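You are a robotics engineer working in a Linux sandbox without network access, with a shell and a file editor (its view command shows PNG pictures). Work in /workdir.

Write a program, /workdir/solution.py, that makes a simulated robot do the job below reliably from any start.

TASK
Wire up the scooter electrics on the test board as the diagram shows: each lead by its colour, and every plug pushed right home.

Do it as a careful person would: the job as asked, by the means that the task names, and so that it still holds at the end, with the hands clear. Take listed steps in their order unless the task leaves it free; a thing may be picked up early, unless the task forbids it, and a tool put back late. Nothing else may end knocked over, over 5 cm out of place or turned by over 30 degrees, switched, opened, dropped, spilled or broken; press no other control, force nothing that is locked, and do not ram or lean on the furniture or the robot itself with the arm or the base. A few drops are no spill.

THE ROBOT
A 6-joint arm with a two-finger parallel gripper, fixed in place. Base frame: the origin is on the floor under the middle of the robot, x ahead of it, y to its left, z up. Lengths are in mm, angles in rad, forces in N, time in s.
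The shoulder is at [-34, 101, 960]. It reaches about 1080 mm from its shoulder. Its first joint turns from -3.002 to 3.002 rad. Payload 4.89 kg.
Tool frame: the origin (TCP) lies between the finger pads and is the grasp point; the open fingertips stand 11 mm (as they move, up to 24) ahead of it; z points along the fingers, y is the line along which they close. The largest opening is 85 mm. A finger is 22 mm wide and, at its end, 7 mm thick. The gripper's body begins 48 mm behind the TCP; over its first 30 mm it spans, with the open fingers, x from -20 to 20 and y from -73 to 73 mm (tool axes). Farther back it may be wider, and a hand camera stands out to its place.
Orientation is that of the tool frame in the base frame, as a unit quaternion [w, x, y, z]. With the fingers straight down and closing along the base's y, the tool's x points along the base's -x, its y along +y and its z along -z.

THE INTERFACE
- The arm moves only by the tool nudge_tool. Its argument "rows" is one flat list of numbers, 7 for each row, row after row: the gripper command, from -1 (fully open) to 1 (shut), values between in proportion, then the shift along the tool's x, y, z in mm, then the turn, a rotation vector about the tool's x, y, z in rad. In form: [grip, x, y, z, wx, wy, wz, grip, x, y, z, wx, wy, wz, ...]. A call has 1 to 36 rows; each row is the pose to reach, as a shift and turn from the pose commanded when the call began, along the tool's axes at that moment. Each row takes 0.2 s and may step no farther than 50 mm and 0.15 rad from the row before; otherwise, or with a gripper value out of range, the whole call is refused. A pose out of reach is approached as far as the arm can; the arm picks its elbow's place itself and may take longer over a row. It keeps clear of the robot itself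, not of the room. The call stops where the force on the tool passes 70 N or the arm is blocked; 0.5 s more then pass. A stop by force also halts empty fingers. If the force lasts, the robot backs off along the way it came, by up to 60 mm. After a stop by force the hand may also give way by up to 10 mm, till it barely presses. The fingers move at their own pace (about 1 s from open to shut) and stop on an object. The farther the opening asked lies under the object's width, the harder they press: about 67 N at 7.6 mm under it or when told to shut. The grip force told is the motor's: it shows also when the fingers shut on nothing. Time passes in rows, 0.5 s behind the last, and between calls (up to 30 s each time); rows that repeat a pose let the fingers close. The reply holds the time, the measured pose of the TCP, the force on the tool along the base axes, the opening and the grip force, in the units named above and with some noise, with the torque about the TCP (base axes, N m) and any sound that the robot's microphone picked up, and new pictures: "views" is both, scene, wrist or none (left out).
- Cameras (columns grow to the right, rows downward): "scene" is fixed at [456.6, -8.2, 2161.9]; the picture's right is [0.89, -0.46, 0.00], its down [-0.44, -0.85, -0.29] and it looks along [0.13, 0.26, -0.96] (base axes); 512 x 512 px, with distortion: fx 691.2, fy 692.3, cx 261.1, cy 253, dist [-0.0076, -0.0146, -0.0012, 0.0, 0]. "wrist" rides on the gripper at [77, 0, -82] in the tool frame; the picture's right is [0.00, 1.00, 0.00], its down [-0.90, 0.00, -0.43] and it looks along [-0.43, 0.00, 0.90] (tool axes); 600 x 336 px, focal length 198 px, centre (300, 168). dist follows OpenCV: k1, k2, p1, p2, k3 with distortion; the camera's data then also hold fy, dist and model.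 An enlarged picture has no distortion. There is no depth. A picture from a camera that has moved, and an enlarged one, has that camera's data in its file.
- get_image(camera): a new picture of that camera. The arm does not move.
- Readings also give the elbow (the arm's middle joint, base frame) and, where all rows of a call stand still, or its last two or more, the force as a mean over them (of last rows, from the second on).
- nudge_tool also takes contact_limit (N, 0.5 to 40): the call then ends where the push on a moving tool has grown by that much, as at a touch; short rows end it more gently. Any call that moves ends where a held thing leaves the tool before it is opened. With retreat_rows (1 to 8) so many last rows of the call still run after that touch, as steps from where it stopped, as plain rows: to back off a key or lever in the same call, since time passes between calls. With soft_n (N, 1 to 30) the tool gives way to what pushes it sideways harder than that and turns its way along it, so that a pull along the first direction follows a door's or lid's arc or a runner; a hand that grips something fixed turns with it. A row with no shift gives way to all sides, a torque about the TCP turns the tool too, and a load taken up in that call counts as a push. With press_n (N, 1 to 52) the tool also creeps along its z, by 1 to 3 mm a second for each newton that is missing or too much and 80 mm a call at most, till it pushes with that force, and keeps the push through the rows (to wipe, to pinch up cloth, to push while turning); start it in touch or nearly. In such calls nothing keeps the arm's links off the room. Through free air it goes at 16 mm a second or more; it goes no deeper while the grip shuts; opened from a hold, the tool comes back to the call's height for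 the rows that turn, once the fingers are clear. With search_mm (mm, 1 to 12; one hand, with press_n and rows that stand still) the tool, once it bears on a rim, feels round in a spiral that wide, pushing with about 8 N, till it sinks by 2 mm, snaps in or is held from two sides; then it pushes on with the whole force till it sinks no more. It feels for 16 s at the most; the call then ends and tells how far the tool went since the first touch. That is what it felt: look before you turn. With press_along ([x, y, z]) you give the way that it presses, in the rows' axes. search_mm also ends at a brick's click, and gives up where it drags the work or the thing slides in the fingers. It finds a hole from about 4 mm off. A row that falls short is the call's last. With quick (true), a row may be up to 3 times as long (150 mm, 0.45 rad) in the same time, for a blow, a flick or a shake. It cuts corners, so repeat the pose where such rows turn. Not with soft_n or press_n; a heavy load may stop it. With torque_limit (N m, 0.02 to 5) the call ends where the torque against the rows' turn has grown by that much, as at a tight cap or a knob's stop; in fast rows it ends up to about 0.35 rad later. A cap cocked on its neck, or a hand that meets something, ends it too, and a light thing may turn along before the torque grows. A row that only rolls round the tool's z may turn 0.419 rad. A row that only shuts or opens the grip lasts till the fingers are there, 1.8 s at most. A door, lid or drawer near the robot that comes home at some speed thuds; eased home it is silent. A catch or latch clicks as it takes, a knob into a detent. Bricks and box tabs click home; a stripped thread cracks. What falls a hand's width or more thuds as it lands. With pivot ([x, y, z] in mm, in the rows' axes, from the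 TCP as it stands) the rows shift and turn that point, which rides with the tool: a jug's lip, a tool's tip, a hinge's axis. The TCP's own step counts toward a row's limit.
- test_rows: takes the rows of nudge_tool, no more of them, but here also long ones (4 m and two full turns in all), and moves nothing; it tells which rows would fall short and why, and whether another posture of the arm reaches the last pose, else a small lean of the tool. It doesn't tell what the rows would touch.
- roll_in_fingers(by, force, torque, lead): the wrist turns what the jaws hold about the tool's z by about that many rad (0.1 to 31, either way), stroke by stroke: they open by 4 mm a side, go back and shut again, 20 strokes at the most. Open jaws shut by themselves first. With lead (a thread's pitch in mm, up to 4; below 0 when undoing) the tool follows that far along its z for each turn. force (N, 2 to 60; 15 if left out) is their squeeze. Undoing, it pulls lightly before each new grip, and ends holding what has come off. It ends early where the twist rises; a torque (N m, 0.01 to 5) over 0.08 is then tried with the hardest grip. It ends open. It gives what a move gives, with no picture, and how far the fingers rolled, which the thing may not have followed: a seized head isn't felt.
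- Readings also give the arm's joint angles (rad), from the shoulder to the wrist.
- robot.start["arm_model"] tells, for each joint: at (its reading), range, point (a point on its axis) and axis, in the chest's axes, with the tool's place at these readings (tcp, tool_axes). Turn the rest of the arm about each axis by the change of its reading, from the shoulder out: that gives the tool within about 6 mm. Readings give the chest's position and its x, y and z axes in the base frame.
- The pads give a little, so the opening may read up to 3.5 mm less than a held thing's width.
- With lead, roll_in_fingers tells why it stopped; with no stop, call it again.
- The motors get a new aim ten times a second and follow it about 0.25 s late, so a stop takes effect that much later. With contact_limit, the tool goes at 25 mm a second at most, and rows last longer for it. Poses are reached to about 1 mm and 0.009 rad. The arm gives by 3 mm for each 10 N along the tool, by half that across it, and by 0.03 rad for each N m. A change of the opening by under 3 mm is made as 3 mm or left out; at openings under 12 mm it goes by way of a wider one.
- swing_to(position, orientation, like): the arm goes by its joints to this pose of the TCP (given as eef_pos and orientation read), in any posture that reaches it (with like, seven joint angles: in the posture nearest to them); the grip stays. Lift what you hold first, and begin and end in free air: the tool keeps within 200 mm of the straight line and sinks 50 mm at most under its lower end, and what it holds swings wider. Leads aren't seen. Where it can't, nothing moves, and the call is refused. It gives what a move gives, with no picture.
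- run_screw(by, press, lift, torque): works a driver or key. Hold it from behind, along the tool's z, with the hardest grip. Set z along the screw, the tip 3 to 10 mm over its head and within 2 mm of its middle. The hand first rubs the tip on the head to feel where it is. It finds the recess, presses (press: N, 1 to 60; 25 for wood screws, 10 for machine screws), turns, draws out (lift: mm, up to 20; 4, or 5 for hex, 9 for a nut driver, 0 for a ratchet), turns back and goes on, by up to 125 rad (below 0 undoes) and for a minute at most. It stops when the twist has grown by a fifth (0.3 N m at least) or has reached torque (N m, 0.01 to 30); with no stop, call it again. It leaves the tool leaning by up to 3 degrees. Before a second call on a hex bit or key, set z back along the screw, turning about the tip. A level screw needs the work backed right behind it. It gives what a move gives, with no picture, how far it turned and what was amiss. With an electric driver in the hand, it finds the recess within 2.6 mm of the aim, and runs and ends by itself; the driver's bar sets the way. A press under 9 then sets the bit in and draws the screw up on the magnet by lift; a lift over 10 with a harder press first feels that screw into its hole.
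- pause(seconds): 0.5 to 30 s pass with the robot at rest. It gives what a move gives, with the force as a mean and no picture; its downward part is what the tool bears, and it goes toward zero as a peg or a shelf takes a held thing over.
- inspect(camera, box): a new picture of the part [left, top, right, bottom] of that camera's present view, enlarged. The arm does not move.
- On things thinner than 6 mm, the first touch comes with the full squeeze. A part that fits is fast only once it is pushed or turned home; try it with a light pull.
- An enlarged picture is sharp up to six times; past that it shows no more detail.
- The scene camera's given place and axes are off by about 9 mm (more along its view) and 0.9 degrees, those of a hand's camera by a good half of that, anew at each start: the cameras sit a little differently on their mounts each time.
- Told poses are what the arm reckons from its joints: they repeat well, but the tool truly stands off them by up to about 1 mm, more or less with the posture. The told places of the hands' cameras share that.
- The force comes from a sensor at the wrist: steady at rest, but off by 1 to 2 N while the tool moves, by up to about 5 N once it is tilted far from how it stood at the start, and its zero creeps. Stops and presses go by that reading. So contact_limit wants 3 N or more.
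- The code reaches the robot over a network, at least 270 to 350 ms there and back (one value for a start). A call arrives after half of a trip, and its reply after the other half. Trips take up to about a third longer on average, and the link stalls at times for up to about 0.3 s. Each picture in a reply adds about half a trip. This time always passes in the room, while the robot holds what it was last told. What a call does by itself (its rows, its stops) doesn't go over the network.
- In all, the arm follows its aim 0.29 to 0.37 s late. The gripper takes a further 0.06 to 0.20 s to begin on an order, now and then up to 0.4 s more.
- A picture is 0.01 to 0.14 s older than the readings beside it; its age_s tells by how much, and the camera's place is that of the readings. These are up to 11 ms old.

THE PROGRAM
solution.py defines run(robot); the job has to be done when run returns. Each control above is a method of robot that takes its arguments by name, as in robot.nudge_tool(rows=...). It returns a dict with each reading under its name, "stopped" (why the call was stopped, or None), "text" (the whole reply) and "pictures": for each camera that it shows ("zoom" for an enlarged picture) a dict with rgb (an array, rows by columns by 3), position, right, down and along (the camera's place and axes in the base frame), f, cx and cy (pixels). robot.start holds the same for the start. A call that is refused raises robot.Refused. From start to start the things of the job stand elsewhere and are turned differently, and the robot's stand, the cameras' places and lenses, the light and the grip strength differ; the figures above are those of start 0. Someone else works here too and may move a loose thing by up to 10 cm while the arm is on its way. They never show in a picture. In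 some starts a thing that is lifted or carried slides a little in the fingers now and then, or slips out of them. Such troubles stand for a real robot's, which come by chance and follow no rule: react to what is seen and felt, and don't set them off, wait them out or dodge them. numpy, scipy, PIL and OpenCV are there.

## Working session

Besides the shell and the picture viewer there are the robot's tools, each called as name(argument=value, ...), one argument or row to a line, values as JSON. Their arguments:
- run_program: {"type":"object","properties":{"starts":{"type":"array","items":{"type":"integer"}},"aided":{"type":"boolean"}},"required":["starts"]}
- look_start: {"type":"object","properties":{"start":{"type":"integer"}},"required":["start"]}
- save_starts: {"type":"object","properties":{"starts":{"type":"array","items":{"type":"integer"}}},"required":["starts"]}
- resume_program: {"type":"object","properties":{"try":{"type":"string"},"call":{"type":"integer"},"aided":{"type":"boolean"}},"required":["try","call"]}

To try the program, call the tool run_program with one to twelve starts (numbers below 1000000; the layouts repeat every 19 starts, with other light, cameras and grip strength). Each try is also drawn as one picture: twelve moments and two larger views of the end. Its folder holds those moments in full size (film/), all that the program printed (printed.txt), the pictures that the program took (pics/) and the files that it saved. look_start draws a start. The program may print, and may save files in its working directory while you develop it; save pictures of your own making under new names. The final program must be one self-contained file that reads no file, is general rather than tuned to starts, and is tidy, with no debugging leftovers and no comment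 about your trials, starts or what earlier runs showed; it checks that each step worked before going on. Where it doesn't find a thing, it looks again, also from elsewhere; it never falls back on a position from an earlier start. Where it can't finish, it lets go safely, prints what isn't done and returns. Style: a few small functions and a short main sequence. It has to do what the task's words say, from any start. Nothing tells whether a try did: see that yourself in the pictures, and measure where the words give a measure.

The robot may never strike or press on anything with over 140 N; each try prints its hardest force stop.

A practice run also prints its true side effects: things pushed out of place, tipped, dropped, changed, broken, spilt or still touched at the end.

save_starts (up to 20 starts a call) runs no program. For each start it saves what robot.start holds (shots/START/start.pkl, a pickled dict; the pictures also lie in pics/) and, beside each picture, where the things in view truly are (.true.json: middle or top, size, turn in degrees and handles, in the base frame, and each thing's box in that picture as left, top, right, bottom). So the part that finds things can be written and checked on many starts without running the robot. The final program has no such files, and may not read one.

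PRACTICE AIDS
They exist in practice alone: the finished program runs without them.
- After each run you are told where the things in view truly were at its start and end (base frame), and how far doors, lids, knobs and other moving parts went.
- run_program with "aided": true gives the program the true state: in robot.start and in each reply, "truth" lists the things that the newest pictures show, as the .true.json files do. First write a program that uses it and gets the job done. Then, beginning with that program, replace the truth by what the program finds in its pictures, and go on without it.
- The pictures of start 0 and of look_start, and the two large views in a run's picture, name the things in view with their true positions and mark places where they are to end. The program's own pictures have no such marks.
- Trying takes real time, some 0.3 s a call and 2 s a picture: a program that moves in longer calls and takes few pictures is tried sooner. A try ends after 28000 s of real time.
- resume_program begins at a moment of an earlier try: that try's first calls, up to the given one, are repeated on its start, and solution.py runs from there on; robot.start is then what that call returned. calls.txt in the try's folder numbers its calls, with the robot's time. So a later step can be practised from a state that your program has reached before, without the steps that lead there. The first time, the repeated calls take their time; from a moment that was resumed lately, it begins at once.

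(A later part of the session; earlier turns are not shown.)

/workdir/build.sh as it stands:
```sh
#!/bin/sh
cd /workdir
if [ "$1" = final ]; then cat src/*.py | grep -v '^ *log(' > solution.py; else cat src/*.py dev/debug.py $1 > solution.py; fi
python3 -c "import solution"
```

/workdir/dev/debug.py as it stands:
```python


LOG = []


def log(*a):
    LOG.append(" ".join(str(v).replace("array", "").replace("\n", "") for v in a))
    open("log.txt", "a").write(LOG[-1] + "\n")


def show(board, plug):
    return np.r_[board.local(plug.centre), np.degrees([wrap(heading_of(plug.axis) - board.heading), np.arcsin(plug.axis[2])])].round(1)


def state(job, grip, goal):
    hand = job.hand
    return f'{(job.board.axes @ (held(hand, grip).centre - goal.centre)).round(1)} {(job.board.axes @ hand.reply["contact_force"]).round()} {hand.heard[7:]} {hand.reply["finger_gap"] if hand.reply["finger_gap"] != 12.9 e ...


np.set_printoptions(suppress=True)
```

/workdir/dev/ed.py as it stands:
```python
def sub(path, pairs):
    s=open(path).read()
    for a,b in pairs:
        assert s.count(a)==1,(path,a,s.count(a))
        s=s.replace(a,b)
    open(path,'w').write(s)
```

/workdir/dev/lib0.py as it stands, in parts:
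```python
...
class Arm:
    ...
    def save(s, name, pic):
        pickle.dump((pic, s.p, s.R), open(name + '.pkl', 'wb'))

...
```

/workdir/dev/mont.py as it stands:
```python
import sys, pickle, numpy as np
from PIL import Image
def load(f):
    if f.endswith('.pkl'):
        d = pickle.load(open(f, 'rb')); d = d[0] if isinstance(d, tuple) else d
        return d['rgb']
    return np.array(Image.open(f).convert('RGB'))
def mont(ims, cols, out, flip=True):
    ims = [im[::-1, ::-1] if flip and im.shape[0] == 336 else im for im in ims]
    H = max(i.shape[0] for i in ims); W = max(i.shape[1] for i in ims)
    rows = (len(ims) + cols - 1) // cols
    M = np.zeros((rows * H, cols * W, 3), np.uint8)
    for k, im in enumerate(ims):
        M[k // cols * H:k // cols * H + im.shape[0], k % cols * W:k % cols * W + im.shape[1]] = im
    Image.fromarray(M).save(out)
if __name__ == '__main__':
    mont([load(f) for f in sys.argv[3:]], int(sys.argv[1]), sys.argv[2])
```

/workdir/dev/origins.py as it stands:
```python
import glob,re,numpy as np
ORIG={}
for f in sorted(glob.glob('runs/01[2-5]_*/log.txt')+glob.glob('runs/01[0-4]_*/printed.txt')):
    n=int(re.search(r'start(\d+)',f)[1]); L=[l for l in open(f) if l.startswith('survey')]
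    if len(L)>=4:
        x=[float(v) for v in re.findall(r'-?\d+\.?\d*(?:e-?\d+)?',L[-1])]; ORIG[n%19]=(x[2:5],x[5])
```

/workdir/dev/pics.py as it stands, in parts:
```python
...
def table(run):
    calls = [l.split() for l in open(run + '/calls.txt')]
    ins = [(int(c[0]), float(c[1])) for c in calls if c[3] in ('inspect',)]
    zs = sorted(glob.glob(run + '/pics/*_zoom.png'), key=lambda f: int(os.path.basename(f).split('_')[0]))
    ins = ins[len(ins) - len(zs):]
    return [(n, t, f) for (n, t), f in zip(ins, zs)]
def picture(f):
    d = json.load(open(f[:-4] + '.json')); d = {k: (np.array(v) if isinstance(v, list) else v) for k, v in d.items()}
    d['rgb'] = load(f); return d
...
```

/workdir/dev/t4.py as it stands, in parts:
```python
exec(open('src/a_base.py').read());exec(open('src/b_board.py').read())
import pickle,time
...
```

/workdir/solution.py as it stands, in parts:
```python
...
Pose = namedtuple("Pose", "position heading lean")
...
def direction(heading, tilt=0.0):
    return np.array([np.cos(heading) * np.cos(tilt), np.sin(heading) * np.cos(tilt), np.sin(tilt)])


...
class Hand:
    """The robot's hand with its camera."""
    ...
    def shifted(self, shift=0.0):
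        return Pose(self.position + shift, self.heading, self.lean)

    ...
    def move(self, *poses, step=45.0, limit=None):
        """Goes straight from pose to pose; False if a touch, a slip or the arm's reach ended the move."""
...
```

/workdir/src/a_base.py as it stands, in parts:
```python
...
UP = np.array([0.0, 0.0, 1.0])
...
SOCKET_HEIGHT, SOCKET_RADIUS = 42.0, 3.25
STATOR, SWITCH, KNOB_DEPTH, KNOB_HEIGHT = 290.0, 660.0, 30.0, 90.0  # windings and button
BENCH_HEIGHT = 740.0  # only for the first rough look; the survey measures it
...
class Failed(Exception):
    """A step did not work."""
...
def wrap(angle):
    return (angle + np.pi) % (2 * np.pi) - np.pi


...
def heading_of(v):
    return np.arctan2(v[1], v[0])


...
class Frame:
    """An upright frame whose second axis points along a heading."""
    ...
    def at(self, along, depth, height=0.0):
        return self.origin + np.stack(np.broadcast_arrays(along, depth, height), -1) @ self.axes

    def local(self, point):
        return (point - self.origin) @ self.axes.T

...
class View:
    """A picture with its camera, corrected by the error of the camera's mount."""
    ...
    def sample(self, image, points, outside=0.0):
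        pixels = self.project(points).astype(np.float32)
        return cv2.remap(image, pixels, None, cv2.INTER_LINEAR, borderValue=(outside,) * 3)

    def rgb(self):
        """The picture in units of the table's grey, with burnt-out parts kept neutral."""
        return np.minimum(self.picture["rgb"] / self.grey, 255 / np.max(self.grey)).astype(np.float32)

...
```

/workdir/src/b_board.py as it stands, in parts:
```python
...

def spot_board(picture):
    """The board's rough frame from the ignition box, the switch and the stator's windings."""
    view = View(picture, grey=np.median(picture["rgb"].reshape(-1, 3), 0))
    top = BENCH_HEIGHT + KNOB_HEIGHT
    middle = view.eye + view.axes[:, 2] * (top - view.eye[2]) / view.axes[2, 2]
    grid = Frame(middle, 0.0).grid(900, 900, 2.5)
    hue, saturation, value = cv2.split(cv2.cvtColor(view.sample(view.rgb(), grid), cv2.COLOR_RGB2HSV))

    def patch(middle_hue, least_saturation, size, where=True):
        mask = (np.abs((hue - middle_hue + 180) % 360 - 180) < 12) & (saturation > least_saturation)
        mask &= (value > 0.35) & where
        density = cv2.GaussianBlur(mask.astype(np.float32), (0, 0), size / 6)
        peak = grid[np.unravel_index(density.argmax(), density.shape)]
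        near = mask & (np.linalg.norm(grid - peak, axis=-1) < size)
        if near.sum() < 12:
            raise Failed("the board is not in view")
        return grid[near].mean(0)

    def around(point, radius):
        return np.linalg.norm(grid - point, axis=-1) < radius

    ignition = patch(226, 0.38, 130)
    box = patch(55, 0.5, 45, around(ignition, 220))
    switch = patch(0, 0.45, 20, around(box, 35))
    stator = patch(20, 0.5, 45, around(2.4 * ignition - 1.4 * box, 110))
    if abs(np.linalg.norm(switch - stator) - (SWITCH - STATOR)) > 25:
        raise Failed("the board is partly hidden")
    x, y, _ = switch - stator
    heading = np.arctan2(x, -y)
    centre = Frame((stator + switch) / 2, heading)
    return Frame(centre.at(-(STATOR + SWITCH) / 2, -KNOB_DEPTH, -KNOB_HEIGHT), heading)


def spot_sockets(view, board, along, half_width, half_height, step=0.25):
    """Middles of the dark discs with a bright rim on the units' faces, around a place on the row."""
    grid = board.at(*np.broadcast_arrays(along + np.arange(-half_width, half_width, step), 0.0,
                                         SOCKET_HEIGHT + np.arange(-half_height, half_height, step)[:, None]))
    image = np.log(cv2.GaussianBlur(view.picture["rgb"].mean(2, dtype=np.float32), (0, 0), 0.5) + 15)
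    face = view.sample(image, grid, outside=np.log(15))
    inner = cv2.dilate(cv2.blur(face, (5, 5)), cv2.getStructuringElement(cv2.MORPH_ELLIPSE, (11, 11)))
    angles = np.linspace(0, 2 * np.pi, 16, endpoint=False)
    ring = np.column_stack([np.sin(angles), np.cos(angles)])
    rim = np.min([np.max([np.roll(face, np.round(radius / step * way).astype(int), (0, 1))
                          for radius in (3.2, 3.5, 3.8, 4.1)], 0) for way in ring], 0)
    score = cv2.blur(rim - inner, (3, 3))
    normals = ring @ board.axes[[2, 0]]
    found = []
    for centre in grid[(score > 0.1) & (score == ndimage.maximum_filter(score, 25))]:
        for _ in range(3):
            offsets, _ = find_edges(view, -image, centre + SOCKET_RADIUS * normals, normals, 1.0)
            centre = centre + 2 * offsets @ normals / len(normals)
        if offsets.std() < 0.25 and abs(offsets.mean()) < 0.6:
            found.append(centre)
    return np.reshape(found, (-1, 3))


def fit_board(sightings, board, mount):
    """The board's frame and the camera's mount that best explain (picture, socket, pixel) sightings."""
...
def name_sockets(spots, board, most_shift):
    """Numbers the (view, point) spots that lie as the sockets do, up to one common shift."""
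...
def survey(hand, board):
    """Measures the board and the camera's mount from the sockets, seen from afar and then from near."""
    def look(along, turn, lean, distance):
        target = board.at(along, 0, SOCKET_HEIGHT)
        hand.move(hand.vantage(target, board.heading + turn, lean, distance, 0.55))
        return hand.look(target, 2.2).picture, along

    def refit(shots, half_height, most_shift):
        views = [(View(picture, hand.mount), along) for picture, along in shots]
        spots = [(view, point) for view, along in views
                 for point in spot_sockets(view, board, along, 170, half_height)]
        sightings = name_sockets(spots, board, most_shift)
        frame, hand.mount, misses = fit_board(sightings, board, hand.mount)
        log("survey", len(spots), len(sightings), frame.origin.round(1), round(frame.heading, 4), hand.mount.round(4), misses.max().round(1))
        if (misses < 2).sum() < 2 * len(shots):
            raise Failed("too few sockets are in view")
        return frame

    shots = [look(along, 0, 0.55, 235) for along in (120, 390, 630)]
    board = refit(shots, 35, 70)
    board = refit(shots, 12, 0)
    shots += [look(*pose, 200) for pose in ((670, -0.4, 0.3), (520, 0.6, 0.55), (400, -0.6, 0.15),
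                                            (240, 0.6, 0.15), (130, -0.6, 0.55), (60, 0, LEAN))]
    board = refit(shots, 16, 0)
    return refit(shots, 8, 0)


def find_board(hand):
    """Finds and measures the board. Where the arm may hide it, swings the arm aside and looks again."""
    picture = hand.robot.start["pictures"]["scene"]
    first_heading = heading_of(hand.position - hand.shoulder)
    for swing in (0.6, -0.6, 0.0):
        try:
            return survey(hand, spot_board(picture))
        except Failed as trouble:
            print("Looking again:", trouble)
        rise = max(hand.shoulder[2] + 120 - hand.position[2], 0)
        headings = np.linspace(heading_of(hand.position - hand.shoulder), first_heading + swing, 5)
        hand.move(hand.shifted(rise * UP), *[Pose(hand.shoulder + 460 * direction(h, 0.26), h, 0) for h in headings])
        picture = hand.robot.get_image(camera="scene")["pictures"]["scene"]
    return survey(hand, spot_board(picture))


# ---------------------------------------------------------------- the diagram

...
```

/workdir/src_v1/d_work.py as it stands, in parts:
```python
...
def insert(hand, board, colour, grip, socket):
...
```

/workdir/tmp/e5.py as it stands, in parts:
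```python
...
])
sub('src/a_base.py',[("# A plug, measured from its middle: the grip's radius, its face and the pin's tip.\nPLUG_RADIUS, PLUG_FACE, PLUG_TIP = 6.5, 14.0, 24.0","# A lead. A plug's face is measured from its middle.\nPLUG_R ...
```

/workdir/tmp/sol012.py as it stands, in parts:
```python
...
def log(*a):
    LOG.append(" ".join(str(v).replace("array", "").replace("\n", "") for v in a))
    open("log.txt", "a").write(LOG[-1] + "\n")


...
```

View /workdir/tmp/m.png

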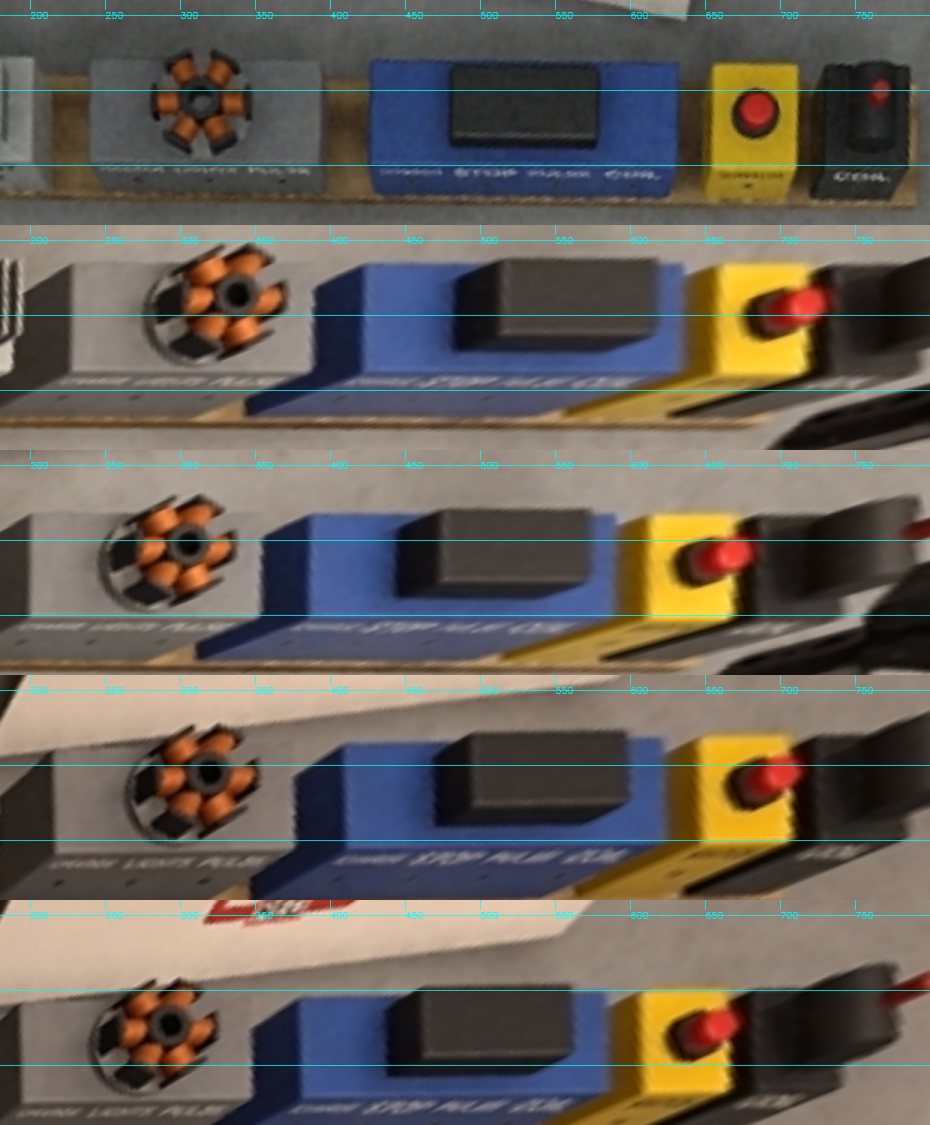

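```bash
cd /workdir; cat > tmp/e6.py <<'E'
import sys; sys.path.insert(0,'dev')
from ed import sub
s=open('src/b_board.py').read()
a=s.index('def spot_board'); b=s.index('def spot_sockets')
s=s[:a]+'''def spot_board(picture):
    """The board's rough frame: orange windings, and a red button on a yellow box with a blue box beside it."""
    view = View(picture, grey=np.median(picture["rgb"].reshape(-1, 3), 0))
    hue, saturation, value = cv2.split(cv2.cvtColor(view.rgb(), cv2.COLOR_RGB2HSV))
    orange, red, yellow, blue = (
        np.float32((np.abs((hue - middle + 180) % 360 - 180) < 13) & (saturation > least) & (value > 0.3))
        for middle, least in ((20, 0.5), (0, 0.45), (53, 0.45), (226, 0.35)))
    grid = Frame((BENCH_HEIGHT + KNOB_HEIGHT) * UP, 0.0).grid(1350, 1350, 3.0)

    def blobs(mask, size):
        plan = view.sample(mask, grid)
        peaks = cv2.GaussianBlur(plan, (0, 0), size) - cv2.GaussianBlur(plan, (0, 0), 2.5 * size)
        return grid[(peaks > 0.08) & (peaks == ndimage.maximum_filter(peaks, 15))]

    def through(stator, switch):
        centre = Frame((stator + switch) / 2, heading_of(switch - stator) + np.pi / 2)
        return Frame(centre.at(-(STATOR + SWITCH) / 2, -KNOB_DEPTH, -KNOB_HEIGHT), centre.heading)

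    def likeness(board):
        return np.prod([view.sample(mask, Frame(board.at(along, KNOB_DEPTH, BOX_HEIGHT), board.heading)
                                    .grid(half_width, 30, 4)).mean()
                        for mask, along, half_width in ((blue, IGNITION, 100), (yellow, SWITCH, 28))])

    switches = blobs(red, 2.5)
    board = max((through(stator, switch) for stator in blobs(orange, 6.5) for switch in switches
                 if abs(np.linalg.norm(switch - stator) - (SWITCH - STATOR)) < 35), key=likeness, default=None)
    log("  likeness", board and round(likeness(board), 2))
    if board is None or likeness(board) < 0.15:
        raise Failed("the board is not in view")
    return board


'''+s[b:]
open('src/b_board.py','w').write(s)
sub('src/a_base.py',[("STATOR, SWITCH, KNOB_DEPTH, KNOB_HEIGHT = 290.0, 660.0, 30.0, 90.0  # windings and button",
"STATOR, IGNITION, SWITCH = 290.0, 505.0, 660.0  # the middles of three units\nBOX_HEIGHT, KNOB_DEPTH, KNOB_HEIGHT = 72.0, 32.0, 90.0  # their tops; the windings and the button on them")])
E
python3 tmp/e6.py; ./build.sh; cat > dev/t25.py <<'E'
import sys,os,pickle,time; sys.path.insert(0,'.'); sys.path.insert(0,'dev')
import solution
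from solution import *
from origins import ORIG
L=[]; solution.log=lambda *a: L.append(a[1])
for cam in ('scene','wrist'):
    E=[];miss=[];t=time.time()
    for n in sorted(map(int,os.listdir('shots'))):
        p=pickle.load(open(f'shots/{n}/start.pkl','rb'))['pictures'][cam]; T=Frame(*ORIG[n%19])
        try: b=spot_board(p)
        except Failed: miss.append((n,L[-1] and float(L[-1]))); continue
        e=np.r_[T.local(b.at(400,0,0))[:2]-[400,0],np.degrees(wrap(b.heading-T.heading)),L[-1]]; E.append(e)
        if abs(e[:2]).max()>35 or abs(e[2])>2.5 or e[3]<0.22 or (cam=='scene' and p['along'][2]>-0.85): print(cam,n,e.round(2))
    E=np.array(E); print(cam,len(E),'mean',E.mean(0).round(2),'std',E.std(0).round(2),'min',E.min(0).round(2),'missed',len(miss),[m for m in miss if m[1] and m[1]>0.02 or cam=='scene'],time.time()-t)
E
python3 dev/t25.py; rm -f log.txt
```

```text
scene 98 [ 1.18 10.76 -1.01  0.44]
scene 140 [-33.09 -27.14  -1.09   0.49]
scene 517 [-6.89 -9.48  0.05  0.47]
scene 618 [ 6.39 10.04 -1.36  0.49]
scene 1001 [-42.83   1.06   0.31   0.48]
scene 4004 [-36.05 -10.03  -0.67   0.49]
scene 54014 [37.44 -9.54  0.01  0.49]
scene 99 mean [-3.1  -1.28 -0.2   0.49] std [13.55 11.71  0.59  0.02] min [-42.83 -30.76  -1.67   0.37] missed 0 [] 18.691298007965088
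wrist 12 [-5.59 -1.84 -3.04  0.21]
wrist 299 [-8.6  13.17 -2.97  0.31]
wrist 600 [ 1.63  7.46 -0.35  0.17]
wrist 54014 [ 4.89 -9.89 -1.34  0.2 ]
wrist 54 mean [-3.87  0.71 -1.05  0.4 ] std [7.3  7.78 0.83 0.09] min [-21.21 -16.87  -3.04   0.17] missed 45 [] 13.523840427398682
```

```bash
cd /workdir; cat > tmp/e7.py <<'E'
import sys; sys.path.insert(0,'dev')
from ed import sub
s=open('src/b_board.py').read()
a=s.index('def find_board'); b=s.index('# ---------------------------------------------------------------- the diagram')
s=s[:a]+'''def outlooks(hand):
    """Pictures in which to seek the board: the first one, then those of both cameras as the arm swings about."""
    yield hand.robot.start["pictures"]["scene"]
    first_heading = heading_of(hand.position - hand.shoulder)
    for swing in (0.0, 0.6, -0.6, 1.2, -1.2):
        rise = max(hand.shoulder[2] + 120 - hand.position[2], 0)
        headings = np.linspace(heading_of(hand.position - hand.shoulder), first_heading + swing, 5)
        hand.move(hand.shifted(rise * UP), *[Pose(hand.shoulder + 470 * direction(h, 0.5), h, 0) for h in headings])
        yield from [hand.robot.get_image(camera=camera)["pictures"][camera] for camera in ("wrist", "scene")]


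def find_board(hand):
    for picture in outlooks(hand):
        try:
            return survey(hand, spot_board(picture))
        except Failed as trouble:
            print(f"Looking again: {trouble}.")
    raise Failed("the board was not found")


'''+s[b:]
open('src/b_board.py','w').write(s)
sub('src/b_board.py',[('''    shots = [look(along, 0, 0.55, 235) for along in (120, 390, 630)]
    board = refit(shots, 35, 70)
''','''    hand.mount = np.zeros(6)
    shots = [look(along, 0, 0.55, 235) for along in (120, 390, 630)]
    board = refit(shots, 35, 110)
'''),("misses.max().round(1)","misses.max(initial=0).round(1)")])
E
python3 tmp/e7.py; cat > tmp/retry.py <<'E'


_spot, _n = spot_board, [0]


def spot_board(picture):
    _n[0] += 1
    if picture["rgb"].shape[0] == 512:
        if _n[0] == 1:
            b = _spot(picture)
            return Frame(b.at(0, -150), b.heading)
        raise Failed("scene blanked")
    b = _spot(picture)
    log("spot", _n[0], b.origin.round(), round(b.heading, 3))
    return b


def run(robot):
    hand = Hand(robot)
    find_board(hand)
E
./build.sh tmp/retry.py; python3 - <<'E'
import sys; sys.path.insert(0,'/workdir')
from solution import *
b=Frame([0,0,0],0.5)
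print(name_sockets([],b,70), fit_board([],b,np.zeros(6))[2])
E
```

```text
[] []
```

run_program(
  starts=[98,140,9],
)

```text
start 98: the program ran to its end; ended at 58 s after 36 calls; force stops 0; side effects: none; picture: runs/029_start98/film.png
truly, at the start (base frame, mm): yellow lead middle [251.0, 320.0, 743.0]; yellow plug middle [332.0, 376.0, 746.0], turned -77.0 degrees; yellow plug middle [349.0, 306.0, 746.0], turned -77.0 degrees; red lead middle [417.0, 230.0, 743.0]; red plug middle [439.0, 326.0, 746.0], turned -35.0 degrees; red plug middle [499.0, 286.0, 746.0], turned -35.0 degrees; white lead middle [502.0, 97.0, 743.0]; white plug middle [552.0, 182.0, 746.0], turned -52.0 degrees; white plug middle [597.0, 125.0, 746.0], turned -52.0 degrees; purple lead middle [608.0, 39.0, 743.0]; purple plug middle [656.0, 125.0, 746.0], turned -51.0 degrees; purple plug middle [702.0, 69.0, 746.0], turned -51.0 degrees; blue lead middle [697.0, -113.0, 743.0]; blue plug middle [726.0, -19.0, 746.0], turned -38.0 degrees; blue plug middle [782.0, -64.0, 746.0], turned -38.0 degrees; green lead middle [788.0, -199.0, 743.0]
truly, at the end (base frame, mm): yellow lead middle [251.0, 320.0, 743.0]; yellow plug middle [332.0, 376.0, 746.0], turned -77.0 degrees; yellow plug middle [349.0, 306.0, 746.0], turned -77.0 degrees; red lead middle [417.0, 230.0, 743.0]; red plug middle [439.0, 326.0, 746.0], turned -35.0 degrees; red plug middle [499.0, 286.0, 746.0], turned -35.0 degrees; white lead middle [502.0, 97.0, 743.0]; white plug middle [552.0, 182.0, 746.0], turned -52.0 degrees; white plug middle [597.0, 125.0, 746.0], turned -52.0 degrees; purple lead middle [608.0, 39.0, 743.0]; purple plug middle [656.0, 125.0, 746.0], turned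 -51.0 degrees; blue lead middle [697.0, -113.0, 743.0]; green lead middle [788.0, -199.0, 743.0]; wiring diagram middle [829.0, 449.0, 873.0], turned -40.0 degrees
Looking again: too few sockets are in view.
Looking again: the board is not in view.
Looking again: scene blanked.
Looking again: the board is not in view.
Looking again: scene blanked.
Looking again: the board is not in view.
Looking again: scene blanked.

start 140: the program ran to its end; ended at 48 s after 30 calls; force stops 0; side effects: none; picture: runs/029_start140/film.png
truly, at the start (base frame, mm): yellow lead middle [275.0, 519.0, 743.0]; yellow plug middle [304.0, 613.0, 746.0], turned -39.0 degrees; yellow plug middle [361.0, 568.0, 746.0], turned -39.0 degrees; red lead middle [307.0, 407.0, 743.0]; red plug middle [379.0, 474.0, 746.0], turned -69.0 degrees; red plug middle [405.0, 407.0, 746.0], turned -69.0 degrees; white lead middle [459.0, 327.0, 743.0]; white plug middle [496.0, 419.0, 746.0], turned -43.0 degrees; white plug middle [549.0, 370.0, 746.0], turned -43.0 degrees; purple lead middle [545.0, 226.0, 743.0]; purple plug middle [579.0, 319.0, 746.0], turned -41.0 degrees; purple plug middle [633.0, 271.0, 746.0], turned -41.0 degrees; blue lead middle [602.0, 107.0, 743.0]; blue plug middle [624.0, 203.0, 746.0], turned -34.0 degrees; blue plug middle [684.0, 163.0, 746.0], turned -34.0 degrees; green lead middle [770.0, 46.0, 743.0]
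truly, at the end (base frame, mm): yellow lead middle [275.0, 519.0, 743.0]; yellow plug middle [304.0, 613.0, 746.0], turned -39.0 degrees; yellow plug middle [361.0, 568.0, 746.0], turned -39.0 degrees; red lead middle [307.0, 407.0, 743.0]; red plug middle [379.0, 474.0, 746.0], turned -69.0 degrees; red plug middle [405.0, 407.0, 746.0], turned -69.0 degrees; white lead middle [459.0, 327.0, 743.0]; white plug middle [496.0, 419.0, 746.0], turned -43.0 degrees; white plug middle [549.0, 370.0, 746.0], turned -43.0 degrees; purple lead middle [545.0, 226.0, 743.0]; purple plug middle [579.0, 319.0, 746.0], turned -41.0 degrees; purple plug middle [633.0, 271.0, 746.0], turned -41.0 degrees; blue lead middle [602.0, 107.0, 743.0]; blue plug middle [624.0, 203.0, 746.0], turned -34.0 degrees; blue plug middle [684.0, 163.0, 746.0], turned -34.0 degrees; green lead middle [770.0, 46.0, 743.0]
Looking again: too few sockets are in view.
Looking again: the board is not in view.
Looking again: scene blanked.

start 9: the program ran to its end; ended at 50 s after 30 calls; force stops 0; side effects: none; picture: runs/029_start9/film.png
truly, at the start (base frame, mm): yellow lead middle [359.0, 606.0, 743.0]; yellow plug middle [399.0, 696.0, 746.0], turned -45.0 degrees; yellow plug middle [450.0, 645.0, 746.0], turned -45.0 degrees; red lead middle [510.0, 311.0, 741.0]; red plug middle [510.0, 410.0, 746.0], turned -22.0 degrees; red plug middle [577.0, 384.0, 747.0], turned -22.0 degrees; white lead middle [593.0, 367.0, 743.0]; white plug middle [604.0, 465.0, 746.0], turned -28.0 degrees; white plug middle [668.0, 431.0, 746.0], turned -28.0 degrees; purple lead middle [671.0, 306.0, 743.0]; purple plug middle [734.0, 382.0, 746.0], turned -61.0 degrees;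 purple plug middle [769.0, 319.0, 746.0], turned -61.0 degrees; blue lead middle [762.0, 169.0, 743.0]; blue plug middle [804.0, 255.0, 746.0], turned -44.0 degrees; blue plug middle [856.0, 204.0, 746.0], turned -44.0 degrees; green lead middle [741.0, 76.0, 741.0]
truly, at the end (base frame, mm): yellow lead middle [359.0, 606.0, 743.0]; yellow plug middle [399.0, 696.0, 746.0], turned -45.0 degrees; yellow plug middle [450.0, 645.0, 746.0], turned -45.0 degrees; red lead middle [510.0, 311.0, 741.0]; red plug middle [510.0, 410.0, 746.0], turned -22.0 degrees; red plug middle [577.0, 384.0, 747.0], turned -22.0 degrees; white lead middle [593.0, 367.0, 743.0]; white plug middle [604.0, 465.0, 746.0], turned -28.0 degrees; white plug middle [668.0, 431.0, 746.0], turned -28.0 degrees; purple lead middle [671.0, 306.0, 743.0]; purple plug middle [734.0, 382.0, 746.0], turned -61.0 degrees; purple plug middle [769.0, 319.0, 746.0], turned -61.0 degrees; blue lead middle [762.0, 169.0, 743.0]; blue plug middle [804.0, 255.0, 746.0], turned -44.0 degrees; blue plug middle [856.0, 204.0, 746.0], turned -44.0 degrees; green lead middle [741.0, 76.0, 741.0]
Looking again: too few sockets are in view.
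Looking again: the board is not in view.
Looking again: scene blanked.
```

```bash
cd /workdir; for r in $(ls -d runs/* | tail -3); do echo $r; cut -c1-130 $r/log.txt; done
```

```text
runs/029_start140
  likeness 0.49
survey 0 0 [230.8 572.6 740. ] 0.7672 [0. 0. 0. 0. 0. 0.] 0.0
  likeness 0.0
  likeness 0.29
spot 4 [379. 680. 740.] 0.762
survey 17 15 [375.  663.7 744.3] 0.786 [-0.1712  1.0617 -3.5381 -0.0031 -0.0062  0.0012] 0.5
survey 15 15 [374.9 663.7 744.3] 0.786 [-0.1615  1.0561 -3.6142 -0.003  -0.0062  0.0012] 0.6
survey 37 37 [375.1 664.9 739.4] 0.7861 [ 0.7602 -0.735  -0.1963  0.0046 -0.0067  0.0008] 0.8
survey 37 37 [375.1 664.9 739.4] 0.7861 [ 0.776  -0.7473 -0.1974  0.0046 -0.0067  0.0008] 0.8
runs/029_start9
  likeness 0.49
survey 0 0 [398.3 596.  740. ] 0.7911 [0. 0. 0. 0. 0. 0.] 0.0
  likeness 0.0
  likeness 0.33
spot 4 [491. 712. 740.] 0.757
survey 17 15 [483.  707.7 743.3] 0.786 [-0.1622  3.179   4.2139 -0.004   0.0069 -0.01  ] 0.7
survey 15 15 [482.8 707.6 743.4] 0.786 [-0.1232  3.2547  4.0593 -0.0038  0.0069 -0.01  ] 0.7
survey 38 38 [481.6 702.3 739.7] 0.7855 [-3.1104 -1.396   1.9672  0.0003  0.0069 -0.0098] 1.1
survey 38 38 [481.6 702.3 739.7] 0.7855 [-3.1079 -1.3983  1.9649  0.0003  0.0069 -0.0098] 1.1
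runs/029_start98
  likeness 0.44
    stop an: row 8 (row 8: the arm would meet the robot's body; short by 18.0 mm and 0.07 rad)
survey 0 0 [352.1 360.8 740. ] 0.7679 [0. 0. 0. 0. 0. 0.] 0.0
  likeness 0.0
  likeness None
  likeness None
  likeness 0.48
spot 8 [441. 464. 740.] 0.779
survey 18 15 [444.  451.2 739.7] 0.7857 [-0.0307  0.2105  1.1978 -0.0001 -0.0042  0.0038] 0.3
survey 15 15 [444.1 451.3 739.6] 0.7857 [-0.03    0.2256  1.4247 -0.0002 -0.0043  0.0037] 0.3
survey 35 35 [445.9 453.7 739.9] 0.7852 [ 0.3538  3.9984  3.4668  0.0087 -0.0039  0.0039] 0.5
survey 35 35 [445.9 453.7 739.9] 0.7852 [ 0.3485  4.01    3.4735  0.0088 -0.0038  0.0039] 0.6
```

```bash
cd /workdir; python3 - <<'E'
import sys; sys.path.insert(0,'dev'); import pics, json
for r in ('219','299','338'):
    T=pics.table('runs/025_start'+r); z=[(n,round(t),round(json.load(open(f[:-4]+'.json'))['f']/198.3,1)) for n,t,f in T]
    print(r,[(n,t,k) for n,t,k in z if k>3.5][:-12])
E
```

```text
219 [(35, 64, 3.8), (54, 104, 3.8), (73, 145, 3.8), (92, 184, 3.8), (111, 230, 3.8), (128, 265, 3.8), (147, 310, 3.8), (157, 333, 4.0), (176, 377, 3.8), (192, 410, 3.8), (227, 494, 3.8), (244, 529, 3.8), (277, 609, 3.8), (294, 643, 3.8)]
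299 [(35, 66, 3.8), (53, 101, 3.8), (71, 142, 3.8), (89, 179, 3.8), (108, 225, 3.8), (127, 285, 3.8), (144, 319, 3.8), (163, 364, 3.8), (180, 399, 3.8), (212, 479, 3.8), (228, 512, 3.8), (260, 594, 3.8), (276, 626, 3.8)]
338 [(35, 69, 3.8), (52, 106, 3.8), (71, 153, 3.8), (89, 190, 3.8), (108, 240, 3.8), (125, 277, 3.8), (144, 324, 3.8), (160, 359, 3.8), (193, 440, 3.8), (210, 475, 3.8), (246, 559, 4.0), (248, 562, 4.0), (257, 583, 3.8), (275, 616, 4.0), (298, 677, 3.8)]
```

```bash
cd /workdir; python3 dev/pics.py runs/025_start219 3 tmp/a.png 142 147 157; python3 dev/pics.py runs/025_start299 3 tmp/b.png 103 108 127;  python3 dev/pics.py runs/025_start338 3 tmp/c.png t505-680; python3 - <<'E'
from PIL import Image
import numpy as np
m=np.vstack([np.array(Image.open(f'/workdir/tmp/{k}.png')) for k in 'ab']); Image.fromarray(m).resize((1350,504)).save('/workdir/tmp/m.png')
E
awk '$1>=147 && $1<=157' runs/025_start219/calls.txt | tr '\n' ';'; echo; awk '$1>=107 && $1<=118' runs/025_start299/calls.txt | tr '\n' ';'
```

```text
3
3
23
147 310.4 s inspect;148 312.1 s nudge_tool;149 315.0 s nudge_tool;150 317.9 s nudge_tool;151 321.1 s nudge_tool;152 324.7 s nudge_tool;153 326.7 s nudge_tool;154 328.9 s nudge_tool;155 330.8 s nudge_tool;156 332.4 s nudge_tool;157 332.7 s inspect;
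107 224.6 s nudge_tool;108 224.9 s inspect;109 226.8 s nudge_tool;110 228.9 s nudge_tool;111 244.5 s nudge_tool;112 247.6 s nudge_tool;113 253.4 s nudge_tool;114 256.6 s nudge_tool;115 258.4 s nudge_tool;116 260.1 s nudge_tool;117 262.7 s nudge_tool;118 263.1 s inspect;
```

View /workdir/tmp/m.png

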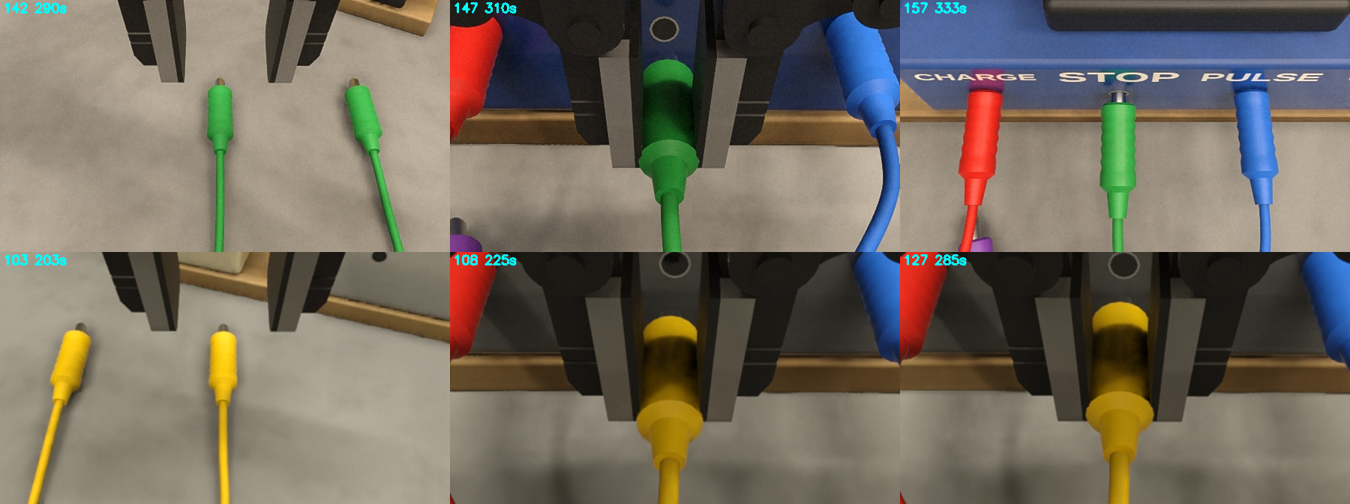

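```bash
cd /workdir && ./build.sh final && wc -l solution.py && awk 'length>120' solution.py | wc -l && grep -n "log(" solution.py | head; cat build.sh
```

```text
970 solution.py
0
283:    image = np.log(cv2.GaussianBlur(view.picture["rgb"].mean(2, dtype=np.float32), (0, 0), 0.5) + 15)
284:    face = view.sample(image, grid, outside=np.log(15))
#!/bin/sh
cd /workdir
if [ "$1" = final ]; then cat src/*.py | grep -v '^ *log(' > solution.py; else cat src/*.py dev/debug.py $1 > solution.py; fi
python3 -c "import solution"
```

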